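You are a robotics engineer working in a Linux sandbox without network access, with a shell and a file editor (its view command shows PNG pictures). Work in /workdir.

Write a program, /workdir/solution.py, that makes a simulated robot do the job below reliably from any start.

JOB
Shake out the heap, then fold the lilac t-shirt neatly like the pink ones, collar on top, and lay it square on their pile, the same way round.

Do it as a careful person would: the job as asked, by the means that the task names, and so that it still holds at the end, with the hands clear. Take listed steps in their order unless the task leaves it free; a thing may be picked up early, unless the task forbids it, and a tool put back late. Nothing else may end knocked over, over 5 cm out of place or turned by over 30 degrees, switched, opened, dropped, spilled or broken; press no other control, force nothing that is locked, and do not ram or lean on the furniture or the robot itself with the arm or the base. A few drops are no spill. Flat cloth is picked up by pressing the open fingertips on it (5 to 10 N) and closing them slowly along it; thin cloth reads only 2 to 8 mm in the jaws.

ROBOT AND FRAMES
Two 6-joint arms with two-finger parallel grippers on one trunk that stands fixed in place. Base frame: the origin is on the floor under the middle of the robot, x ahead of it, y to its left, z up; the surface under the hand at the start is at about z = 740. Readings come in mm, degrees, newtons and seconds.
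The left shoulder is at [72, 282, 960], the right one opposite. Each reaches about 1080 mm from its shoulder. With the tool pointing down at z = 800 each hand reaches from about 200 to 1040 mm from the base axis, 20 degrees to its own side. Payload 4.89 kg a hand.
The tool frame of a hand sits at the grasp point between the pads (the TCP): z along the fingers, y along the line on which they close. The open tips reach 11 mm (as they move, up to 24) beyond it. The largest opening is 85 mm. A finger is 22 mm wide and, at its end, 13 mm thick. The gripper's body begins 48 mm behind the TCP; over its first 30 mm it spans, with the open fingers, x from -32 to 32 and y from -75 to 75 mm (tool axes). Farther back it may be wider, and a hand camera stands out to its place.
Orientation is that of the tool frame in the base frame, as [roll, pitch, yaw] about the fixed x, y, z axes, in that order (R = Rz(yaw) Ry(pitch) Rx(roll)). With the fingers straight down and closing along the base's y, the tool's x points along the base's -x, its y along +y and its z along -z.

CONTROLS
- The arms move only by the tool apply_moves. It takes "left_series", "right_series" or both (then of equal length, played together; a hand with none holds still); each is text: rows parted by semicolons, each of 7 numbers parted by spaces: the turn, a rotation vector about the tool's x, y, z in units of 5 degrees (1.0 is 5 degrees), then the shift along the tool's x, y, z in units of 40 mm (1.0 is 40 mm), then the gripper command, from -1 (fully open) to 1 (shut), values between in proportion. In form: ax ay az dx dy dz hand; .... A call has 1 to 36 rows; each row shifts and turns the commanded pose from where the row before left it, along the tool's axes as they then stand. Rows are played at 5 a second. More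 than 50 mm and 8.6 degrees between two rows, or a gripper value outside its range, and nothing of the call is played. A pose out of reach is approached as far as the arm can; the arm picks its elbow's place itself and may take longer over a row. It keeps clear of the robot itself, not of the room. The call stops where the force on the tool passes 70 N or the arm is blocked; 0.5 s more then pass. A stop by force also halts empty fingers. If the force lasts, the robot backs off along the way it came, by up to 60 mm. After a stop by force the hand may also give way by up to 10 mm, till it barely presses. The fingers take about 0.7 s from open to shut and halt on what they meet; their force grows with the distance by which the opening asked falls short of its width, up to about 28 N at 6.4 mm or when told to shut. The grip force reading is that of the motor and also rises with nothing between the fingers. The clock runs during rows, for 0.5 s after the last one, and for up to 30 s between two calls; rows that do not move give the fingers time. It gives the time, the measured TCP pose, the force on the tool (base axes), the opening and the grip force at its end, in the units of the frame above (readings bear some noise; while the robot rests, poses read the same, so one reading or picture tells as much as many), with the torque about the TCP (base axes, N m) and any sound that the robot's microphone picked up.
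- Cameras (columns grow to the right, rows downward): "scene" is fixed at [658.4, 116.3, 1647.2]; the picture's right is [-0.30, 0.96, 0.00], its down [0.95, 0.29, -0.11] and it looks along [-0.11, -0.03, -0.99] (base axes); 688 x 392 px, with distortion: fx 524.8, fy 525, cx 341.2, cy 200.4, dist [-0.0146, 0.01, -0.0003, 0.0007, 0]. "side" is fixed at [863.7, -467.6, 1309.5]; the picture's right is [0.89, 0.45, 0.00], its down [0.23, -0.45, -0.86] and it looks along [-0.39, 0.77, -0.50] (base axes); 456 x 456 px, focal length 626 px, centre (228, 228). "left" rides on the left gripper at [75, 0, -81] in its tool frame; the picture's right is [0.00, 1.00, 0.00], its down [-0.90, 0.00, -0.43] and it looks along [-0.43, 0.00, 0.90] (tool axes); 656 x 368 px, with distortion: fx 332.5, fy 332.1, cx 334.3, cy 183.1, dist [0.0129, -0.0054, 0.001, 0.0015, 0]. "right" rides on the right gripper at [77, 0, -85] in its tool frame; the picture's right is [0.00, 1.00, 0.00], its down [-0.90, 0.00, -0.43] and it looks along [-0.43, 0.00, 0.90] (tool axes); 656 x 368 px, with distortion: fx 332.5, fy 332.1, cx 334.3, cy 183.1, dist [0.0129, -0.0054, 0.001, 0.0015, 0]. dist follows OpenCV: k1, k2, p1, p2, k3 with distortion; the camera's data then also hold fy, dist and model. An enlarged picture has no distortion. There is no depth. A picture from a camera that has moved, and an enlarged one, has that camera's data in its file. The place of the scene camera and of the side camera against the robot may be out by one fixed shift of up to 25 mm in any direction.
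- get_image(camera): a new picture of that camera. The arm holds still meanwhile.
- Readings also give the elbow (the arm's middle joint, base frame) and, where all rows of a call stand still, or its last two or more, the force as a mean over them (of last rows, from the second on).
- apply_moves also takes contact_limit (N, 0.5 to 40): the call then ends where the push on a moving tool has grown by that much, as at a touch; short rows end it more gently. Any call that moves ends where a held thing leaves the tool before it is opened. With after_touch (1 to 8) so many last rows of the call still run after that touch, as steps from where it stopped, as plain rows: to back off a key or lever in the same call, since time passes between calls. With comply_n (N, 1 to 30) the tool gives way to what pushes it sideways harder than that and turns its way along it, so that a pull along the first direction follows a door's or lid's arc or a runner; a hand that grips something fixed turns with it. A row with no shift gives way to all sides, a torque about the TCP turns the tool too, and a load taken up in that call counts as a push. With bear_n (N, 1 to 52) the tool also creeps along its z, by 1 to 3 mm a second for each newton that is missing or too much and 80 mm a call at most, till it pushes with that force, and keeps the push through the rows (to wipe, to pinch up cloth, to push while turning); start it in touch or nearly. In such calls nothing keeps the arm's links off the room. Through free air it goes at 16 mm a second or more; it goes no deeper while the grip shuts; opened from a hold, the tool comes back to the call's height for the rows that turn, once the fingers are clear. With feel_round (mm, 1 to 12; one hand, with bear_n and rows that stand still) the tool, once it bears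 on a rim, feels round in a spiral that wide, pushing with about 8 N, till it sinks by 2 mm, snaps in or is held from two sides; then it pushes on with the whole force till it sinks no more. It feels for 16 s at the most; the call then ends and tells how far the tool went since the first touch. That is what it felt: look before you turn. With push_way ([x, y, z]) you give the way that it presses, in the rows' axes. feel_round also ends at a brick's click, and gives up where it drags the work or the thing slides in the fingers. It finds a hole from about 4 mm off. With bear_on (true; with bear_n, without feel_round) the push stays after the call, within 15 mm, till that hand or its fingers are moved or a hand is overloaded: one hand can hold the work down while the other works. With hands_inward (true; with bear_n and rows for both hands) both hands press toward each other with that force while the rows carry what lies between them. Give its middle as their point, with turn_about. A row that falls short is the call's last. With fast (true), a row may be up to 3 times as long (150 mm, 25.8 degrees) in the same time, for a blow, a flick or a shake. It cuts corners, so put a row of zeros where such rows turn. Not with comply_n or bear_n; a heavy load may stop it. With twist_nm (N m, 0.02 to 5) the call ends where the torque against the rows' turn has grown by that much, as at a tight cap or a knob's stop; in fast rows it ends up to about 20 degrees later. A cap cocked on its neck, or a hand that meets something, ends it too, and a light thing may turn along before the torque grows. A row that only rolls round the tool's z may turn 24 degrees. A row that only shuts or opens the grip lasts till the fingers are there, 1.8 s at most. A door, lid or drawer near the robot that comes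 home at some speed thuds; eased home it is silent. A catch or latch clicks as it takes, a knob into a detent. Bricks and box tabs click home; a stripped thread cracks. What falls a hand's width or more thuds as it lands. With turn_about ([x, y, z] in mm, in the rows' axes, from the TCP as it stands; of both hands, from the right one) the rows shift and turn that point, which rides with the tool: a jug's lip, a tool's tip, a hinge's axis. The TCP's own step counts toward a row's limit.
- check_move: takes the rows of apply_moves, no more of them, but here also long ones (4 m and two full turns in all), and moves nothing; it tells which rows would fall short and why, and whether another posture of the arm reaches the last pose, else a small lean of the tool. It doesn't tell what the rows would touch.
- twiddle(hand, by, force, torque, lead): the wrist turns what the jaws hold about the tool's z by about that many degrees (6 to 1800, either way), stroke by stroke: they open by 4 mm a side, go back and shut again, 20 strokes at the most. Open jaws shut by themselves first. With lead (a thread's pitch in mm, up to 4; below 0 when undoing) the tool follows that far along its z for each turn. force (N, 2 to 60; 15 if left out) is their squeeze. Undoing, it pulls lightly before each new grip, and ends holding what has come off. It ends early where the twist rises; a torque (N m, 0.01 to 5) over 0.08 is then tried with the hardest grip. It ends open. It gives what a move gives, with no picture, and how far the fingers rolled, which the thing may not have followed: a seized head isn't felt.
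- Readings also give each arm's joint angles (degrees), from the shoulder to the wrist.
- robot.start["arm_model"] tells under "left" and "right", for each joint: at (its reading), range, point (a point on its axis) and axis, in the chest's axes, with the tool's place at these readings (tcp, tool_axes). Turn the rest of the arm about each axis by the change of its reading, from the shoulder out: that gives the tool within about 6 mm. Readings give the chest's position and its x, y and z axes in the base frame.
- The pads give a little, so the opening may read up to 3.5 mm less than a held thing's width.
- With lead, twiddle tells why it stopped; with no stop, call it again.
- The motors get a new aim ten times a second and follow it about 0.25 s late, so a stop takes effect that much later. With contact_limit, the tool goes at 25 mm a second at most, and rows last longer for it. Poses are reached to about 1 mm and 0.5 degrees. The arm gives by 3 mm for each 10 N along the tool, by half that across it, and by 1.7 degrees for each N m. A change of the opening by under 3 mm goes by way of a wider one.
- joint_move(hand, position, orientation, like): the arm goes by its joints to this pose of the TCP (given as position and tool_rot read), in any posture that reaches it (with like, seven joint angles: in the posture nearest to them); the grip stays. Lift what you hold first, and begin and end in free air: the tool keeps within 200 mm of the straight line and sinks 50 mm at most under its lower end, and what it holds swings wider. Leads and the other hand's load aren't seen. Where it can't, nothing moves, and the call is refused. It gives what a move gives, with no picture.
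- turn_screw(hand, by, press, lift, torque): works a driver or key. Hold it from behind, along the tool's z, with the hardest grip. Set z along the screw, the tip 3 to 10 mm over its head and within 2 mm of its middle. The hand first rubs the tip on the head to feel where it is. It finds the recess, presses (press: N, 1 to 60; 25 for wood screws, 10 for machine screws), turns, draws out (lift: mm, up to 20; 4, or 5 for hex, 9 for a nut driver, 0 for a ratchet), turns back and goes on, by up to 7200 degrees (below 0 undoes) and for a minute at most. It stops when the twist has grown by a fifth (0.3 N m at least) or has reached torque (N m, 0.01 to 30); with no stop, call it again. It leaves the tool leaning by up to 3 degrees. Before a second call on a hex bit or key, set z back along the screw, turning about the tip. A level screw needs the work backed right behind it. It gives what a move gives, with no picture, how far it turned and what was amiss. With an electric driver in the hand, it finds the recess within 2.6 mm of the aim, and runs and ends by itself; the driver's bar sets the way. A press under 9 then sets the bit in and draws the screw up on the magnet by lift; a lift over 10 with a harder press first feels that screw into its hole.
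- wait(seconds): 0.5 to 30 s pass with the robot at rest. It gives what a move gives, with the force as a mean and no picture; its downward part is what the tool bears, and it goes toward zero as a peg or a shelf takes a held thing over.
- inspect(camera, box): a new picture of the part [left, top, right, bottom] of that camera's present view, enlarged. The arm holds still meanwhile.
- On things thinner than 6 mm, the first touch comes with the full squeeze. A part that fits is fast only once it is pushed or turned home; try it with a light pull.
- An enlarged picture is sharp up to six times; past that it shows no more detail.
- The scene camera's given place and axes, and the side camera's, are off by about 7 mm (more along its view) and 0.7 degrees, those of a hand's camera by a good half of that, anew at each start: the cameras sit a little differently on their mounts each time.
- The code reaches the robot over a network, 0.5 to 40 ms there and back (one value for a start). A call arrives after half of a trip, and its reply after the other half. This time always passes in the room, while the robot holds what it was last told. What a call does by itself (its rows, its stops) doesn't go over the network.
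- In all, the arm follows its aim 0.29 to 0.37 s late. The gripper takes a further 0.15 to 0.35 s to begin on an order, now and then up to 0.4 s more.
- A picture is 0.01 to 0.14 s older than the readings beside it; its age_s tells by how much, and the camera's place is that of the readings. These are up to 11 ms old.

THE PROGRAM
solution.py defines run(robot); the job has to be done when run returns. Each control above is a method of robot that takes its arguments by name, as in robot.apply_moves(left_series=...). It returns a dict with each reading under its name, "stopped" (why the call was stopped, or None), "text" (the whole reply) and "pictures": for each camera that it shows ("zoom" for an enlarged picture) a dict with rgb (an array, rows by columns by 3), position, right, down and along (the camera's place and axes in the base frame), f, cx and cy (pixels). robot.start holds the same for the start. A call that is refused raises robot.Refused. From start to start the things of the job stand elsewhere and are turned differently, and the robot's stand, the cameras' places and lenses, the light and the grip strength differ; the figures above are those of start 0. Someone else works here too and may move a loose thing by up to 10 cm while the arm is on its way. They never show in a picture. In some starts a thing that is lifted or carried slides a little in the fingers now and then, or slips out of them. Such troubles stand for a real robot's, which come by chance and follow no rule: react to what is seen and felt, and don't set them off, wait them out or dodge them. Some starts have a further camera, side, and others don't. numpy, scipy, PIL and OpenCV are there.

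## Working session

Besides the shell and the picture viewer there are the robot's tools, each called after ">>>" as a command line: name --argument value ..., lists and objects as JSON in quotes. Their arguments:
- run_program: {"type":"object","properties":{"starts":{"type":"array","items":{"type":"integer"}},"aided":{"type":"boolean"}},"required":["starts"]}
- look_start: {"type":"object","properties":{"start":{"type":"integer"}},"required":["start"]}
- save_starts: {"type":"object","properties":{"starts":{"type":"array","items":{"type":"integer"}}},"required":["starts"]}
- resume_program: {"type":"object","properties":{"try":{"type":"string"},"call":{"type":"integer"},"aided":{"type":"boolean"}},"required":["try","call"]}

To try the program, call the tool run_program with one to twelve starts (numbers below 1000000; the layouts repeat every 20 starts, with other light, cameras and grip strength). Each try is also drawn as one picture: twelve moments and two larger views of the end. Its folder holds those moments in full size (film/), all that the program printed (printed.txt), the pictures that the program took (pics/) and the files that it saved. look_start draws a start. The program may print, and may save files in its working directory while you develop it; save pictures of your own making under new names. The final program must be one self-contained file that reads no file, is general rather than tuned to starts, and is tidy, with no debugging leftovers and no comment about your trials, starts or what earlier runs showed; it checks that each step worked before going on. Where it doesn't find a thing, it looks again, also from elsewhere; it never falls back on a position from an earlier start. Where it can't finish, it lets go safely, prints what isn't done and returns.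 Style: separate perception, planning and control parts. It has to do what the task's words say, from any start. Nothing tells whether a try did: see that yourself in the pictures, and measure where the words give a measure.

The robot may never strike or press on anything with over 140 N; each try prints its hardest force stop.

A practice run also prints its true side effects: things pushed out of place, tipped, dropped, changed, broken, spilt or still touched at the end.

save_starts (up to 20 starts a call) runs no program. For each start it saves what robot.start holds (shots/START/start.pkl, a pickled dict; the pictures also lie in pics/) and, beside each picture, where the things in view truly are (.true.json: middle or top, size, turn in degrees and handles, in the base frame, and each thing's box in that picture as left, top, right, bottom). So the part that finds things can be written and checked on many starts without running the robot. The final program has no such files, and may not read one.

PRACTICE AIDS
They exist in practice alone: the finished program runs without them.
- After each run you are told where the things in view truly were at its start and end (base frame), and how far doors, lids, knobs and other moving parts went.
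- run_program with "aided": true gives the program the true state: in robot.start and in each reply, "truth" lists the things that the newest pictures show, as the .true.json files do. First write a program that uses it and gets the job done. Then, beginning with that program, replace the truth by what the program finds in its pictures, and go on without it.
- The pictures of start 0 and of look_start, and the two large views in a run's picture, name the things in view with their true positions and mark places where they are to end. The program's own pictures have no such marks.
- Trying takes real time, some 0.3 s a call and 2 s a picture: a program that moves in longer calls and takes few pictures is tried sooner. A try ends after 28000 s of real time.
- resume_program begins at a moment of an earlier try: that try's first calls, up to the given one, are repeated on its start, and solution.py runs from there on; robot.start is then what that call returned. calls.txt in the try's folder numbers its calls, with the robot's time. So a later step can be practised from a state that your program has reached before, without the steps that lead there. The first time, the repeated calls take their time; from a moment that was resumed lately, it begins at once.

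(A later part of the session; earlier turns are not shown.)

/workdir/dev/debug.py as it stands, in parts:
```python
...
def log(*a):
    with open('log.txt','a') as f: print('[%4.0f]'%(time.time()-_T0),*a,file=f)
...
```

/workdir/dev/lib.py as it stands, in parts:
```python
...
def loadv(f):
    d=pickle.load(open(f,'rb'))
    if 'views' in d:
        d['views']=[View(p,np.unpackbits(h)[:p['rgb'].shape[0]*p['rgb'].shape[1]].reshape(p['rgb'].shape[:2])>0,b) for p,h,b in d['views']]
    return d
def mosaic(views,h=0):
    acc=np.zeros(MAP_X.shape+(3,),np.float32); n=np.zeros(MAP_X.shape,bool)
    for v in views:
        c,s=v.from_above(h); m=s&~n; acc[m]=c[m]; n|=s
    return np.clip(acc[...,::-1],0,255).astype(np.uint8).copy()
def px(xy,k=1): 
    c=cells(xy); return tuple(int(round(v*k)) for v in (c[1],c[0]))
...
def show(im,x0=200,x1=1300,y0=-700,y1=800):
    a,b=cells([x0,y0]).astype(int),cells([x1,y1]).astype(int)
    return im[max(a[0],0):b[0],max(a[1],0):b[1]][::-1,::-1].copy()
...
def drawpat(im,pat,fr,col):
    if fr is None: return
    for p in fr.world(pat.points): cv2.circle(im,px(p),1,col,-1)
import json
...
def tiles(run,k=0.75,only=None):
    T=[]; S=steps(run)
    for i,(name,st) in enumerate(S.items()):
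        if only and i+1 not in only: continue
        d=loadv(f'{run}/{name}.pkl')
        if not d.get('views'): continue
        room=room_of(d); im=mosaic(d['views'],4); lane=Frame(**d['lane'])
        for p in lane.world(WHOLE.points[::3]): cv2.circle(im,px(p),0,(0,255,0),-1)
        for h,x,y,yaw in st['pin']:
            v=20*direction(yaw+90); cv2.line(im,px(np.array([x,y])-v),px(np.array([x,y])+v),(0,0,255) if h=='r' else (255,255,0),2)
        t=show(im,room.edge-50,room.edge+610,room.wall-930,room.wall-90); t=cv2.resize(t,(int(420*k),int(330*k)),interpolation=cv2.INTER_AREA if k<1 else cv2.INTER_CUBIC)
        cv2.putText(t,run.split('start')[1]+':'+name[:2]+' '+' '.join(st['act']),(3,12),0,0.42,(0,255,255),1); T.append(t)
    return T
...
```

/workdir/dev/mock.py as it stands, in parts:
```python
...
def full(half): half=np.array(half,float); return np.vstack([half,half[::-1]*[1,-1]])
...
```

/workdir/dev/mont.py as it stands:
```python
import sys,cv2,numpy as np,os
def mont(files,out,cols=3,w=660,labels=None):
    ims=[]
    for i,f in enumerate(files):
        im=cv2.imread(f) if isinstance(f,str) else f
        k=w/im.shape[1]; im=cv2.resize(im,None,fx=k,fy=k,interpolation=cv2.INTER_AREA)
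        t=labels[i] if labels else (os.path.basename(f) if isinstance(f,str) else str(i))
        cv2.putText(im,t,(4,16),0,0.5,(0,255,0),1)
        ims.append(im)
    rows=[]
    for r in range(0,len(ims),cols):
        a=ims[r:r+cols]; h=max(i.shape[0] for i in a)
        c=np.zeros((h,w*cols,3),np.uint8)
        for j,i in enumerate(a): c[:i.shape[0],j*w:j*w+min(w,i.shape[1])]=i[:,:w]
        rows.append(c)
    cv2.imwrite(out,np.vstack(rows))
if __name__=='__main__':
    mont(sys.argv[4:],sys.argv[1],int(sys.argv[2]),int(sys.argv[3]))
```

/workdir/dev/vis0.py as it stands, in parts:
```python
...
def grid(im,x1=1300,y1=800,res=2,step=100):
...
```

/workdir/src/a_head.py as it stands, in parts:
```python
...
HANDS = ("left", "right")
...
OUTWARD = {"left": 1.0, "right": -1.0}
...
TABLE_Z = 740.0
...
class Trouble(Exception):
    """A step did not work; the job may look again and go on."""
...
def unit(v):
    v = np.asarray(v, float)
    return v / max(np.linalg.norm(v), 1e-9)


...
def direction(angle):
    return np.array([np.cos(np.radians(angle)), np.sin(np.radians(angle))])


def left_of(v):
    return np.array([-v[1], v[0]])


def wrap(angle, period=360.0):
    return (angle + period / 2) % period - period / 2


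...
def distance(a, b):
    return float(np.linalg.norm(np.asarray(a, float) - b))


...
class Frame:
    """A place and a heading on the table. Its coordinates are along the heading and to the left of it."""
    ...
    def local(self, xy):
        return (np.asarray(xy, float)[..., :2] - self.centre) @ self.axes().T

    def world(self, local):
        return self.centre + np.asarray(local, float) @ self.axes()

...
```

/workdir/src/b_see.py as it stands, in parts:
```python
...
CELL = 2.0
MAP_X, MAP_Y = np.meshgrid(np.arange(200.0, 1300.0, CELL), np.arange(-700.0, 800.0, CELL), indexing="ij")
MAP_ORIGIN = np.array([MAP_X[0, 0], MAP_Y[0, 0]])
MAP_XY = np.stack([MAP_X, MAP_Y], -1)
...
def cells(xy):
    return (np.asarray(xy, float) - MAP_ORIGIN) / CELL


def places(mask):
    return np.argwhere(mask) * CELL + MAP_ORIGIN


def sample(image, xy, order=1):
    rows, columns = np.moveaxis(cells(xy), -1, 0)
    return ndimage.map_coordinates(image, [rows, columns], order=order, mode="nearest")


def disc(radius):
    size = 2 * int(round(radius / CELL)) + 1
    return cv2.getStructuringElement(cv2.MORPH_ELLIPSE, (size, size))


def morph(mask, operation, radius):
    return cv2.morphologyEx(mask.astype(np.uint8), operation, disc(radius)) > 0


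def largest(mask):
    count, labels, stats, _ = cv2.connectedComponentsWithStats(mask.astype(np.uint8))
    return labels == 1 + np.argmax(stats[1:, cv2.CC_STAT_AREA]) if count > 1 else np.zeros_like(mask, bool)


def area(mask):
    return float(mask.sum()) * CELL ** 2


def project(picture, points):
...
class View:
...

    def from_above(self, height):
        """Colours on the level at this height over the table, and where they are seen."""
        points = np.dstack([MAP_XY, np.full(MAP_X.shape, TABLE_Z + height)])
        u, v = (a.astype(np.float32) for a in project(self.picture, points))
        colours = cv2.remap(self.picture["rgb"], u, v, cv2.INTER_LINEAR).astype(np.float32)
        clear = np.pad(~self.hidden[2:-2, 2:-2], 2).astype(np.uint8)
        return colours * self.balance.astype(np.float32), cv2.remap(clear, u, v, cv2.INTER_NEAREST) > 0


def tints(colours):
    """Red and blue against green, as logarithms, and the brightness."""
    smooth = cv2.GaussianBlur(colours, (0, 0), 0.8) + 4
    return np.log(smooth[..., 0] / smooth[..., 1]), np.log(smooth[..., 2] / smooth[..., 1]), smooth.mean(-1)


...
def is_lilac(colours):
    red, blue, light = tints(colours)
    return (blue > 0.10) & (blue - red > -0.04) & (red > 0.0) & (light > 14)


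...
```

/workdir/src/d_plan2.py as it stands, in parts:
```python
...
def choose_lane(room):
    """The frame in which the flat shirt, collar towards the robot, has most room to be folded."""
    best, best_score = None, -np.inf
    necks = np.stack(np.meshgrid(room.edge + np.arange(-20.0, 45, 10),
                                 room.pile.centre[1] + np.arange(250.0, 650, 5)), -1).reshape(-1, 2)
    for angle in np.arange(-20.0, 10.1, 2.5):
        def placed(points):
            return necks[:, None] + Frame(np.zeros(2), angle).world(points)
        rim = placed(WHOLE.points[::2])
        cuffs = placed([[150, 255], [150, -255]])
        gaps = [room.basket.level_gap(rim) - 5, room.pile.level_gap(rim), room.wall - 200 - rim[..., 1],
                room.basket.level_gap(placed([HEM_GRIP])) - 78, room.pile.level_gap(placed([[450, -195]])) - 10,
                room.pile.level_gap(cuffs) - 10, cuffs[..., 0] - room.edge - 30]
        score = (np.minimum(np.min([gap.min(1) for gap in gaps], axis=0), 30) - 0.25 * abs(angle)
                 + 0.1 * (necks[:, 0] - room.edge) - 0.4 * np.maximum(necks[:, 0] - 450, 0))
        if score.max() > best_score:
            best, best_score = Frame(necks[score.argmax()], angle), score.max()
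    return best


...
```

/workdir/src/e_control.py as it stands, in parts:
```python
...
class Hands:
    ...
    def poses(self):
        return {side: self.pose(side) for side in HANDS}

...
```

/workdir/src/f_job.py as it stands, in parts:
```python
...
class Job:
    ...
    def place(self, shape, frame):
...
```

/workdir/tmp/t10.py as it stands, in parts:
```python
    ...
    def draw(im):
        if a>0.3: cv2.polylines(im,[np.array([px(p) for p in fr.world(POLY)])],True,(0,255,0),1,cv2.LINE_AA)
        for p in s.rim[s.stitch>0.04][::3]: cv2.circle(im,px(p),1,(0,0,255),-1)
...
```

View /workdir/tmp/z.png

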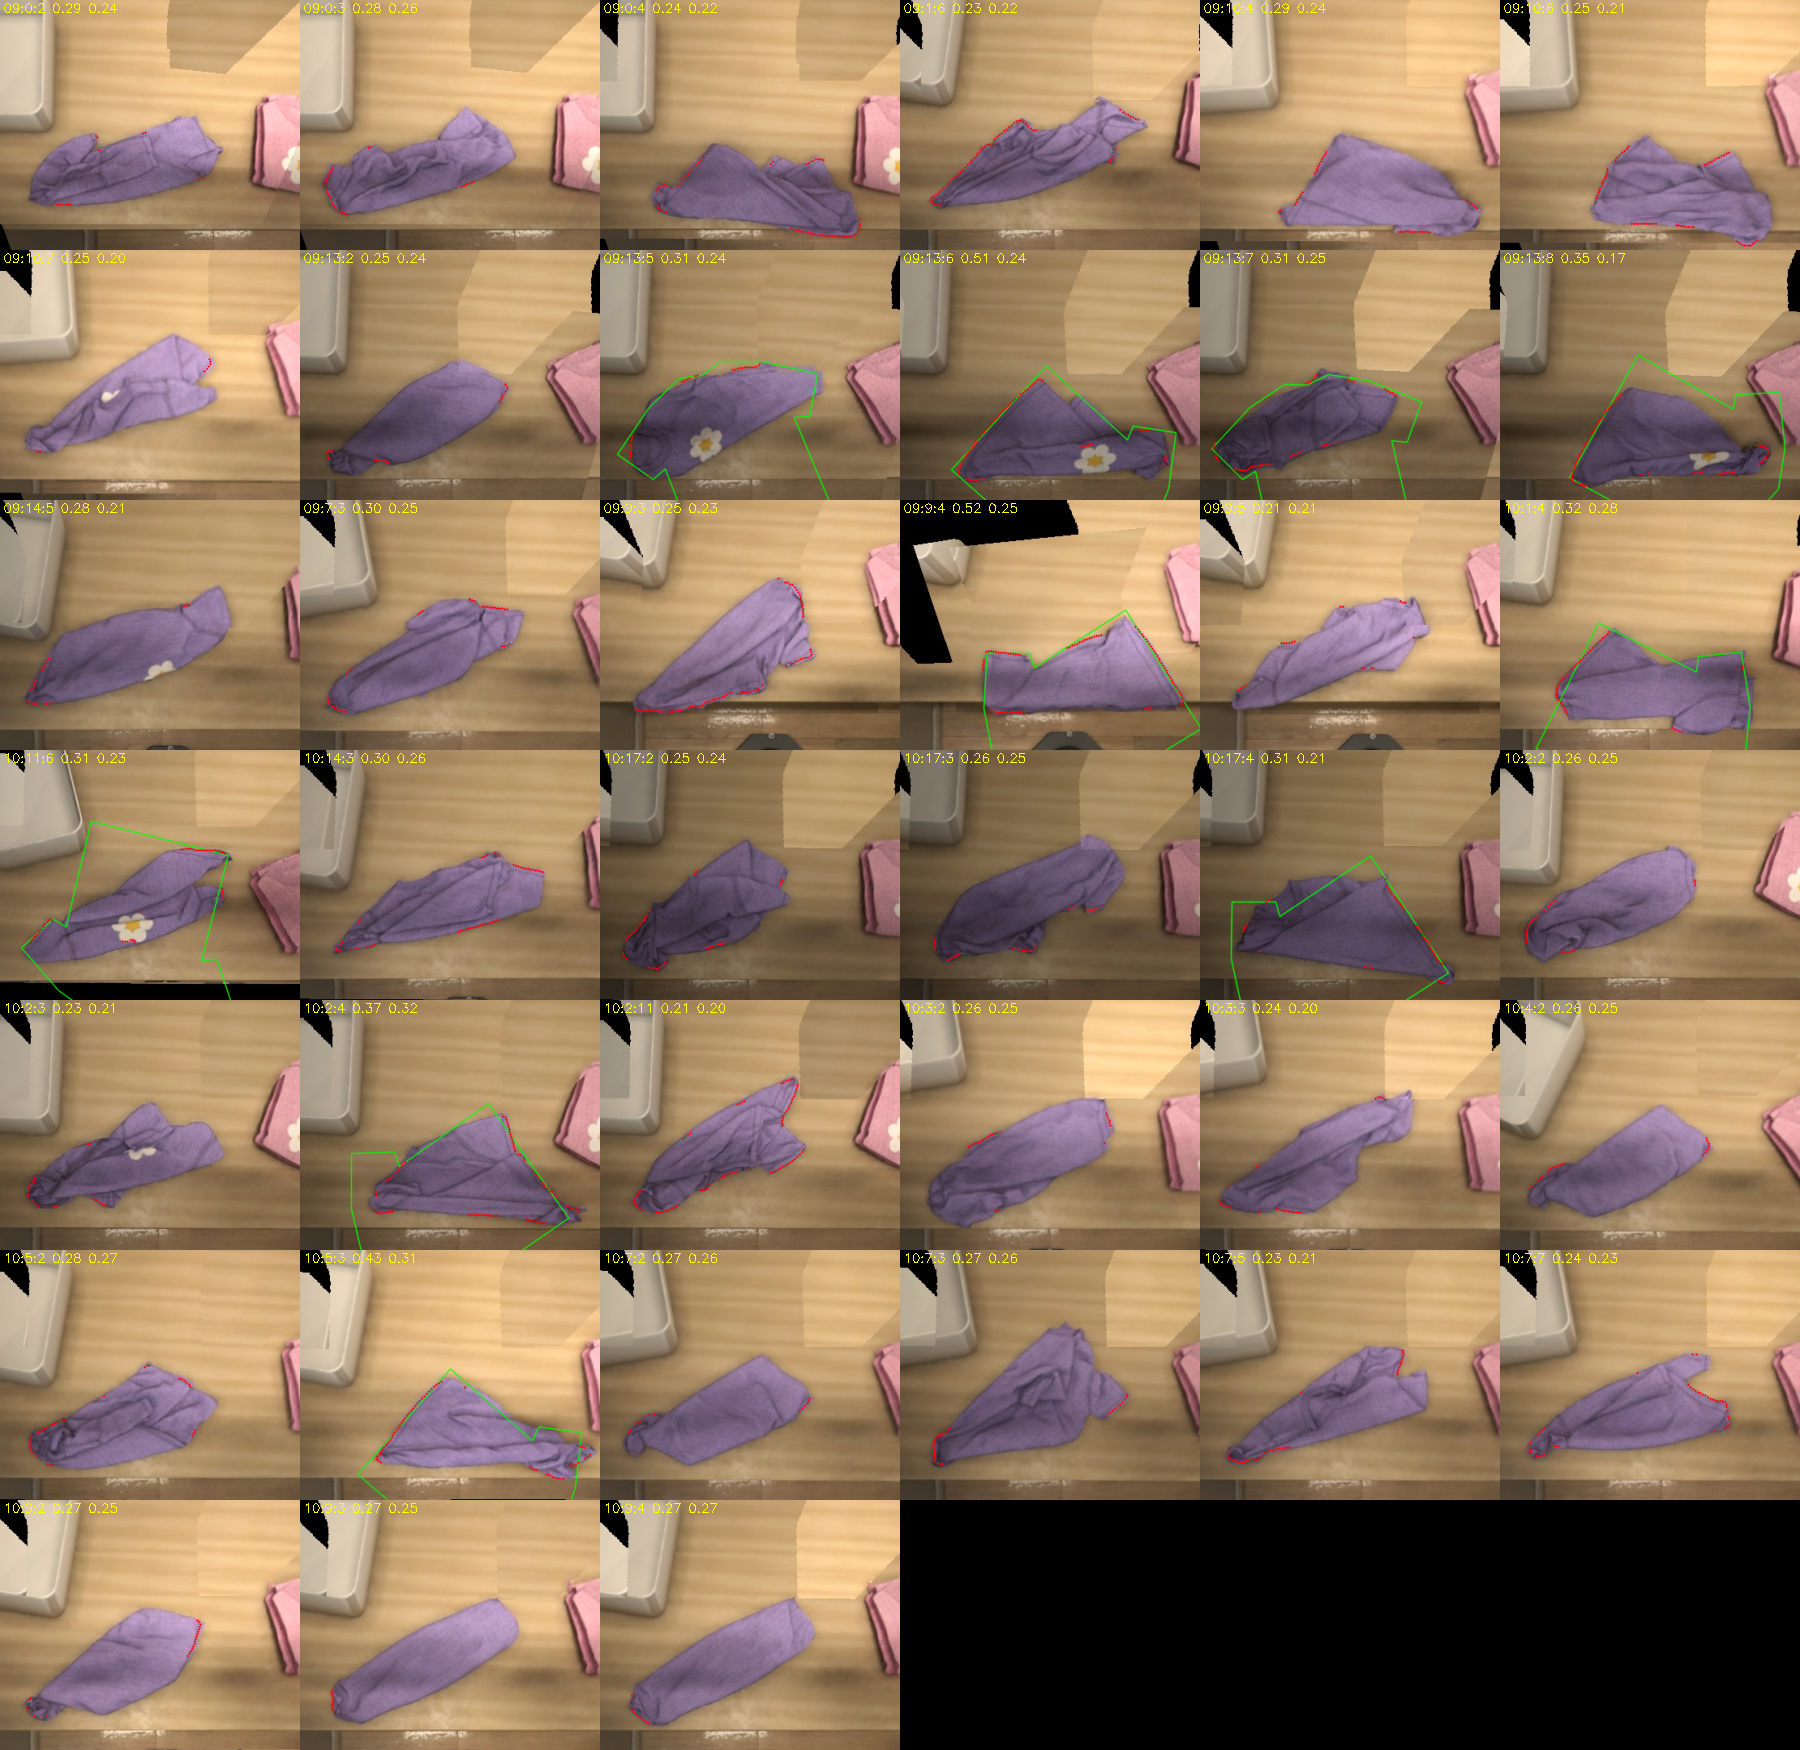

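```bash
cd /workdir && cp -r src tmp/src_010 && rm tmp/cache.pkl && cat > src/c_shirt.py <<'E'


# --------------------------------------------------------------------------
# Perception: the shirt
# --------------------------------------------------------------------------

# The flat shirt's landmarks: how far down from the neck, and how far out from the middle.
NAPE, NECK, SHOULDER, CUFF_TOP, CUFF_LOW, ARMPIT, HEM, HEM_MIDDLE, PRINT, MIDDLE = (np.array(p, float) for p in (
    (14, 0), (0, 55), (38, 152), (117, 266), (207, 208), (195, 172), (465, 174), (465, 0), (170, 0), (230, 0)))
HALF_RIM = [NAPE, NECK, SHOULDER, CUFF_TOP, CUFF_LOW, ARMPIT, HEM, HEM_MIDDLE]
SIDES = (1, -1)


def mirrored(points, side):
    return np.asarray(points, float) * [1, side]


def pattern(*corners, sides=SIDES):
    """Rows of a point and its outward normal along the rim, from corners of the left half, neck first."""
    rows = []
    for a, b in zip(corners, corners[1:]):
        count = max(int(distance(a, b) / 12), 1)
        rows += [[a + (k + 0.5) / count * (b - a), left_of(unit(b - a))] for k in range(count)]
    return np.vstack([mirrored(rows, side) for side in sides])


WHOLE = pattern(*HALF_RIM)
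STITCHED = np.vstack([pattern(NAPE, NECK), pattern(CUFF_TOP, CUFF_LOW), pattern(HEM, HEM_MIDDLE)])
PLAIN = np.vstack([pattern(NECK, SHOULDER, CUFF_TOP), pattern(CUFF_LOW, ARMPIT, HEM)])
TOP_END = pattern(NAPE, NECK, NECK + 0.7 * (SHOULDER - NECK))
BODY = np.vstack([TOP_END, pattern(ARMPIT + [45, 0], HEM, HEM_MIDDLE)])


class Outline:
    """A patch on the table: its rim, and every place's distance from it, below zero inside."""

    def __init__(self, mask):
        self.mask, self.area = mask, area(mask)
        outside, inside = (cv2.distanceTransform(m.astype(np.uint8), cv2.DIST_L2, 5) for m in (~mask, mask))
        self.gap = cv2.GaussianBlur(CELL * (outside - inside + mask - 0.5), (0, 0), 1.0)
        self.slopes = np.gradient(cv2.GaussianBlur(self.gap, (0, 0), 2.0), CELL)
        rim = max(cv2.findContours(mask.astype(np.uint8), cv2.RETR_EXTERNAL, cv2.CHAIN_APPROX_NONE)[0], key=len)
        self.rim = rim[:, 0, ::-1] * CELL + MAP_ORIGIN

    def normals(self, xy):
        return np.stack([sample(slope, xy, 0) for slope in self.slopes], -1)

    def tips(self, radius=36.0):
        """The rim's convex corners and how full of cloth a disc round each is."""
        kernel = disc(radius).astype(np.float32)
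        fullness = sample(cv2.filter2D(self.mask.astype(np.float32), -1, kernel / kernel.sum()), self.rim)
        fullness = ndimage.gaussian_filter1d(fullness, 2, mode="wrap")
        sharp = (fullness <= ndimage.minimum_filter1d(fullness, 25, mode="wrap")) & (fullness < max(0.44, fullness.min() + 0.01))
        return self.rim[sharp], fullness[sharp]

    def extreme(self, way, near=None, within=np.inf):
        """The rim's farthest point in a direction, among those near a place."""
        beyond = 0 if near is None else np.maximum(np.linalg.norm(self.rim - near, axis=1) - within, 0)
        return self.rim[np.argmax(self.rim @ unit(way) - 3 * beyond)]

    def inward(self, point, radius=50.0):
        cloth = places(self.mask)
        return unit(cloth[np.linalg.norm(cloth - point, axis=1) < radius].mean(0) - point)

    def _reach(self, frame, starts, way):
        lengths = np.arange(0.0, 400.0)
        outside = sample(self.gap, frame.world(starts[:, None] + lengths[:, None] * way)) > 0
        return np.where(outside.any(1), outside.argmax(1), lengths[-1])

    def breadths(self, frame, alongs, side):
        """How far the patch goes out to one side of the frame's axis, at these places along it."""
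        return self._reach(frame, np.outer(alongs, [1, 0]), [0, side])

    def ends(self, frame, acrosses, way, start=120.0):
        """Where along the frame the patch ends, forwards or backwards, at these places across it."""
        return start + way * self._reach(frame, np.outer(acrosses, [0, 1]) + [start, 0], [way, 0])


def flat_shirt():
    """The flat shirt's outline, drawn at some place on the map, and its frame there."""
    frame = Frame(MAP_XY.mean((0, 1)) - MIDDLE, 0.0)
    corners = frame.world(np.vstack([HALF_RIM, mirrored(HALF_RIM[::-1], -1)]))
    mask = cv2.fillPoly(np.zeros(MAP_X.shape, np.uint8), [np.round(cells(corners)[:, ::-1]).astype(np.int32)], 1)
    return Outline(mask > 0), frame


FLAT, FLAT_FRAME = flat_shirt()


def lilac_patch(views, height):
    """Where the shirt is, where it is lilac, and where any view sees."""
    votes, count = np.zeros(MAP_X.shape, np.float32), np.zeros(MAP_X.shape, np.float32)
    for view in views:
        colours, seen = view.from_above(height)
        votes += is_lilac(colours) & seen
        count += seen
    lilac = cv2.GaussianBlur(votes / np.maximum(count, 1), (0, 0), 1.5) > 0.5
    patch = largest(morph(morph(lilac, cv2.MORPH_CLOSE, 4), cv2.MORPH_OPEN, 4))
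    return ndimage.binary_fill_holes(patch), lilac, count > 0


def stitch_marks(view, height):
    """The places on the shirt's rim beside which a dark line runs, as it does at hem, cuffs and collar."""
    mask = lilac_patch([view], height)[0]
    if not mask.any():
        return np.zeros((0, 2))
    outline = Outline(mask)
    rim = ndimage.gaussian_filter1d(outline.rim, 5, axis=0, mode="wrap")
    normals = ndimage.gaussian_filter1d(outline.normals(outline.rim), 5, axis=0, mode="wrap")
    normals /= np.maximum(np.linalg.norm(normals, axis=1, keepdims=True), 1e-6)
    strip = view.colours(rim[:, None] - np.arange(5.0, 24.0)[:, None] * normals[:, None], height)[0]
    light = ndimage.gaussian_filter(np.log(strip.mean(-1) + 4), (5, 0.7), mode=("wrap", "nearest"))
    dip = np.minimum(light[:, :-8], light[:, 8:]) - light[:, 4:-4]
    return rim[dip.max(1) > 0.036]


class Silhouette(Outline):
    """The lilac shirt as seen from above."""

    def __init__(self, views, height):
        mask, lilac, known = lilac_patch(views, height)
        if area(mask) < 4000:
            raise Trouble("the lilac shirt is not in sight")
        super().__init__(mask)
        self.middle = places(mask).mean(0)
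        self.cut_off = area(morph(mask, cv2.MORPH_DILATE, 6) & ~known) > 300
        self.flower = largest(morph(mask & ~lilac & known, cv2.MORPH_OPEN, 4))
        marks = np.vstack([stitch_marks(view, height) for view in views])
        self.stitched = np.zeros(MAP_X.shape, bool)
        self.stitched[tuple(np.round(cells(marks[np.abs(sample(self.gap, marks)) < 12])).astype(int).T)] = True
        self.stitched = morph(self.stitched, cv2.MORPH_DILATE, 12)

    def agreement(self, part, poses, slack):
        """For each pose and each point of a pattern: where it lies, and how well the rim runs there, from 0 to 1."""
        axes = pose_axes(poses)
        points, normals = poses[:, None, :2] + (part[:, 0] - MIDDLE) @ axes, part[:, 1] @ axes
        facing = np.sum(self.normals(points) * normals, -1)
        return points, np.clip((facing - 0.5) / 0.35, 0, 1) / (1 + (sample(self.gap, points) / slack) ** 4)

    def match(self, part, frame, slack):
        return float(self.agreement(part, pose_of(frame)[None], slack)[1].mean())

    def align(self, part, frame):
        """The frame near the given one that best lays the pattern on the rim."""
        return frame_of(climb(lambda poses, slack: self.agreement(part, poses, slack)[1].mean(1), pose_of(frame), 6)[1])


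def pose_of(frame):
    """The place of the shirt's middle and its heading, as one row."""
    return np.r_[frame.world(MIDDLE), frame.angle]


def frame_of(pose):
    return Frame(Frame(pose[:2], pose[2]).world(-MIDDLE), float(wrap(pose[2])))


def pose_axes(poses):
    along = direction(poses[:, 2]).T
    return np.stack([along, along[:, ::-1] * [-1, 1]], 1)


def climb(score, pose, least_slack):
    """The best score near a pose, and its pose, in ever finer steps."""
    steps = np.array(list(itertools.product((0, -1, 1), repeat=3)), float)
    for size in (12, 8, 5, 3, 2, 1):
        nearby = pose + steps * [size, size, size / 3]
        values = score(nearby, least_slack + 0.7 * size)
        pose = nearby[values.argmax()]
    return values.max(), pose


def likeness(shape, poses, slack):
    """How well the flat shirt at these poses explains the rim, its stitching and the print, and holds all the cloth."""
    total = 0.0
    for part, bonus in ((STITCHED, 1.0), (PLAIN, -0.7)):
        points, agreement = shape.agreement(part, poses, slack)
        total += np.sum(agreement * (1 + bonus * sample(shape.stitched, points, 0)), 1)
    rim = (shape.rim[::8] - poses[:, None, :2]) @ pose_axes(poses).transpose(0, 2, 1)
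    total -= 1.5 * np.clip((sample(FLAT.gap, FLAT_FRAME.world(rim + MIDDLE), 0) - 15) / 50, 0, 1.5).sum(1)
    if area(shape.flower) > 1200:
        off = poses[:, :2] + (PRINT - MIDDLE) @ pose_axes(poses) - places(shape.flower).mean(0)
        total += 8 - 24 * np.clip((np.linalg.norm(off, axis=1) - 45) / 60, 0, 1)
    return total / len(WHOLE)


def find_shirt(shape):
    """The frame of the shirt's flat part, or None where no pose is clearly the best."""
    trials = np.array([[*Frame(tip, angle).world(MIDDLE - mirrored(landmark, side)), angle]
                       for tip in shape.tips()[0] for landmark in (HEM, CUFF_TOP, NECK) for side in SIDES
                       for angle in np.arange(0.0, 360.0, 6.0)])
    found = []
    for trial in trials[np.argsort(-likeness(shape, trials, 20.0))[:60]]:
        if sum(abs(wrap(trial[2] - pose[2])) < 25 for _, pose in found) < 3:
            found.append(climb(lambda poses, slack: likeness(shape, poses, slack), trial, 11))
    best, pose = max(found, key=lambda entry: entry[0])
    second = max((value for value, other in found if abs(wrap(other[2] - pose[2])) > 40), default=0.0)
    return frame_of(pose) if best > 0.33 and best - second > 0.075 else None


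def hem_corners(shape, frame):
    return [shape.extreme(mirrored([1, 1], side) @ frame.axes()) for side in SIDES]


def sleeve_tips(shape, frame):
    return [shape.extreme(mirrored([-0.35, 1], side) @ frame.axes()) for side in SIDES]


def shortfall(frame, points, landmark):
    """How far two places are from the flat shirt's left and right landmark, taken together."""
    return sum(distance(point, frame.world(mirrored(landmark, side))) for point, side in zip(points, SIDES))


def shows_print(shape, frame):
    return area(shape.flower) > 1200 and distance(places(shape.flower).mean(0), frame.world(PRINT)) < 75


def find_free_edge(shape, ends):
    """Of a shirt that hung between two hands: the corner that hung lowest, and the held end to which its hem leads."""
    across = unit(ends["left"] - ends["right"])
    apex = shape.extreme(-left_of(across))
    mates = [shape.extreme(OUTWARD[side] * across, ends[side], 50) for side in HANDS]

    def hem_like(mate):
        line = np.linspace(apex, mate, 30)
        return (40 * sample(shape.stitched, line, 0).mean() - np.abs(sample(shape.gap, line)).mean()
                - max(distance(apex, mate) - 340, 0) / 5)
    return [apex, max(mates, key=hem_like)]
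E
python3 - <<'E'
import re
p='/workdir/src/b_see.py'; s=open(p).read()
old=s[s.index("    def from_above(self, height):"):s.index("def tints(colours):")]
new='''    def colours(self, grid, height):
        """The colours on a grid of places at this height over the table, and where they are seen."""
        points = np.dstack([grid, np.full(grid.shape[:2], TABLE_Z + height)])
        u, v = (a.astype(np.float32) for a in project(self.picture, points))
        colours = cv2.remap(self.picture["rgb"].astype(np.float32), u, v, cv2.INTER_LINEAR)
        clear = np.pad(~self.hidden[2:-2, 2:-2], 2).astype(np.uint8)
        return colours * self.balance.astype(np.float32), cv2.remap(clear, u, v, cv2.INTER_NEAREST) > 0

    def from_above(self, height):
        return self.colours(MAP_XY, height)


'''
open(p,'w').write(s.replace(old,new))
p='/workdir/src/d_plan2.py'; s=open(p).read(); open(p,'w').write(s.replace("WHOLE.points[::2]","WHOLE[::2, 0]"))
p='/workdir/dev/lib.py'; s=open(p).read(); s=s.replace("WHOLE.points[::3]","WHOLE[::3,0]").replace("pat.points","pat[:,0]")
s+='''
POLY=np.vstack([HALF_RIM,mirrored(HALF_RIM[::-1],-1)])
def ov(key):
    b,s,i=key.split(':'); return loadv(glob.glob(f'runs/{int(b):03d}_start{s}/{int(i):02d}_*.pkl')[0])
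def tile(d,draw=None,text='',size=(300,250),h=6):
    im=mosaic(d['views'],h); r=d['room']
    if draw: draw(im)
    t=show(im,r['edge']-50,r['edge']+570,r['wall']-870,r['wall']-130); t=cv2.resize(t,size,interpolation=cv2.INTER_AREA)
    cv2.putText(t,text,(3,12),0,0.42,(0,255,255),1); return t
def poly(im,P,col=(0,255,0)): cv2.polylines(im,[np.array([px(p) for p in P])],True,col,1,cv2.LINE_AA)
'''
open(p,'w').write(s)
E
mv src/f_job.py tmp/f_job_old.py
cat > tmp/t11.py <<'E'
exec(open('dev/lib.py').read())
import time
for k in '09:0:7 09:1:5 09:7:6 09:14:9 10:1:10 10:11:5 10:11:9 10:14:6 10:14:7 10:14:8 10:17:5 10:17:7 10:17:8 10:17:9 10:2:8 10:2:9 10:2:10 10:3:6 10:4:8 10:7:10 10:9:10'.split():
    d=ov(k); t=time.time(); s=Silhouette(d['views'],6); f=find_shirt(s); lane=Frame(**d['lane'])
    if f is None: print(k,None); continue
    g=s.align(BODY,f); top=s.ends(g,[-100,-55,55,100],-1); al=np.arange(240,441,40)
    print(k,'%.1fs'%(time.time()-t),rnd:=np.round(lane.local(g.centre)),'%.0f'%wrap(g.angle-lane.angle),'top %.2f'%s.match(TOP_END,g,12),top,s.breadths(g,al,1),s.breadths(g,al,-1),s.ends(g,[-120,-60,0,60,120],1))
E
python3 tmp/t11.py
```

```text
09:0:7 2.1s [  6. -24.] 4 top 0.83 [19. 11. -5.  5.] [166. 162. 160. 159. 154. 151.] [173. 173. 174. 172. 171. 174.] [461. 466. 464. 468. 472.]
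09:1:5 1.4s [-114.   18.] 2 top 0.02 [72. 64. 54. 39.] [179. 170. 164. 157. 140. 137.] [166. 169. 173. 175. 178. 176.] [467. 468. 466. 466. 460.]
09:7:6 1.4s [19. 20.] -3 top 0.94 [24.  8.  2. 25.] [173. 172. 173. 174. 170. 162.] [177. 176. 173. 170. 168. 164.] [462. 461. 461. 463. 463.]
09:14:9 None
10:1:10 1.5s [ 399. -133.] 164 top 0.54 [ 19.   9. 114. 120.] [181. 175. 166. 148.  57.   2.] [227. 203. 177. 156. 174. 173.] [463. 455. 441. 120. 120.]
10:11:5 1.5s [-11.  -2.] -0 top 0.21 [35. 14. 21. 43.] [165. 167. 169. 172. 172. 169.] [170. 171. 170. 168. 168. 173.] [461. 462. 463. 466. 462.]
10:11:9 1.5s [ 7. -2.] -1 top 0.89 [12. -6. -4. 16.] [174. 173. 174. 176. 175. 170.] [169. 171. 170. 171. 173. 170.] [466. 469. 469. 470. 468.]
10:14:6 1.5s [15. 14.] -1 top 0.05 [48. 31. 33. 53.] [161. 169. 173. 173. 175. 174.] [168. 171. 172. 172. 172. 172.] [464. 462. 463. 465. 463.]
10:14:7 1.5s [-41.  35.] -6 top 0.79 [30.  0.  7. 34.] [174. 171. 173. 169. 163. 114.] [173. 172. 170. 173. 173. 172.] [466. 467. 461. 457. 437.]
10:14:8 1.5s [14. 71.] -7 top 0.95 [22. -3.  5. 25.] [176. 174. 173. 170. 163.  96.] [170. 170. 174. 174. 172. 173.] [474. 460. 455. 446. 435.]
10:17:5 1.6s [17. 16.] -1 top 0.86 [ 15. -11. -10.  12.] [169. 166. 168. 169. 169. 161.] [167. 168. 169. 168. 169. 172.] [469. 470. 468. 468. 468.]
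10:17:7 1.4s [  8. -36.] 3 top 0.19 [37. 16. 20. 44.] [176. 175. 171. 170. 167. 163.] [174. 174. 173. 172. 168. 170.] [464. 464. 466. 465. 465.]
10:17:8 1.5s [-29. -37.] 6 top 0.51 [24. 20. 19. 35.] [170. 172. 173. 168. 169. 166.] [171. 171. 170. 170. 167. 155.] [465. 465. 462. 465. 463.]
10:17:9 1.3s [  5. -12.] 1 top 0.79 [ 7. -1.  3. 21.] [168. 168. 169. 171. 171. 167.] [163. 166. 166. 165. 159. 146.] [470. 467. 464. 465. 468.]
10:2:8 1.4s [41. -7.] 1 top 0.95 [18.  1.  2. 27.] [169. 170. 170. 169. 170.   0.] [171. 169. 170. 170. 170.   0.] [428. 427. 431. 433. 435.]
10:2:9 1.4s [-32.   4.] -1 top 0.06 [49. 24. 25. 50.] [174. 171. 170. 168. 163. 152.] [170. 169. 169. 170. 173. 171.] [466. 465. 460. 453. 476.]
10:2:10 1.5s [ 8. -9.] 1 top 0.92 [25. -1.  4. 28.] [165. 162. 162. 158. 153. 151.] [170. 170. 171. 172. 167. 158.] [469. 460. 459. 453. 469.]
10:3:6 1.6s [4. 5.] -1 top 0.99 [21. -3. -6. 16.] [173. 170. 170. 169. 169. 159.] [171. 172. 171. 168. 164. 157.] [464. 464. 466. 467. 471.]
10:4:8 1.6s [  4. -13.] 2 top 0.60 [10. -8. -9.  4.] [178. 176. 172. 169. 165. 154.] [169. 171. 172. 173. 172. 164.] [467. 470. 471. 468. 470.]
10:7:10 1.6s [  9. -17.] 2 top 0.82 [13. -8. -8.  9.] [177. 175. 173. 171. 169. 162.] [170. 172. 174. 174. 174. 168.] [470. 469. 467. 470. 469.]
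10:9:10 1.6s [  5. -28.] 5 top 0.53 [  5. -11.  -7.   5.] [180. 177. 169. 165. 160. 149.] [170. 173. 175. 174. 173. 168.] [465. 470. 466. 468. 470.]
```

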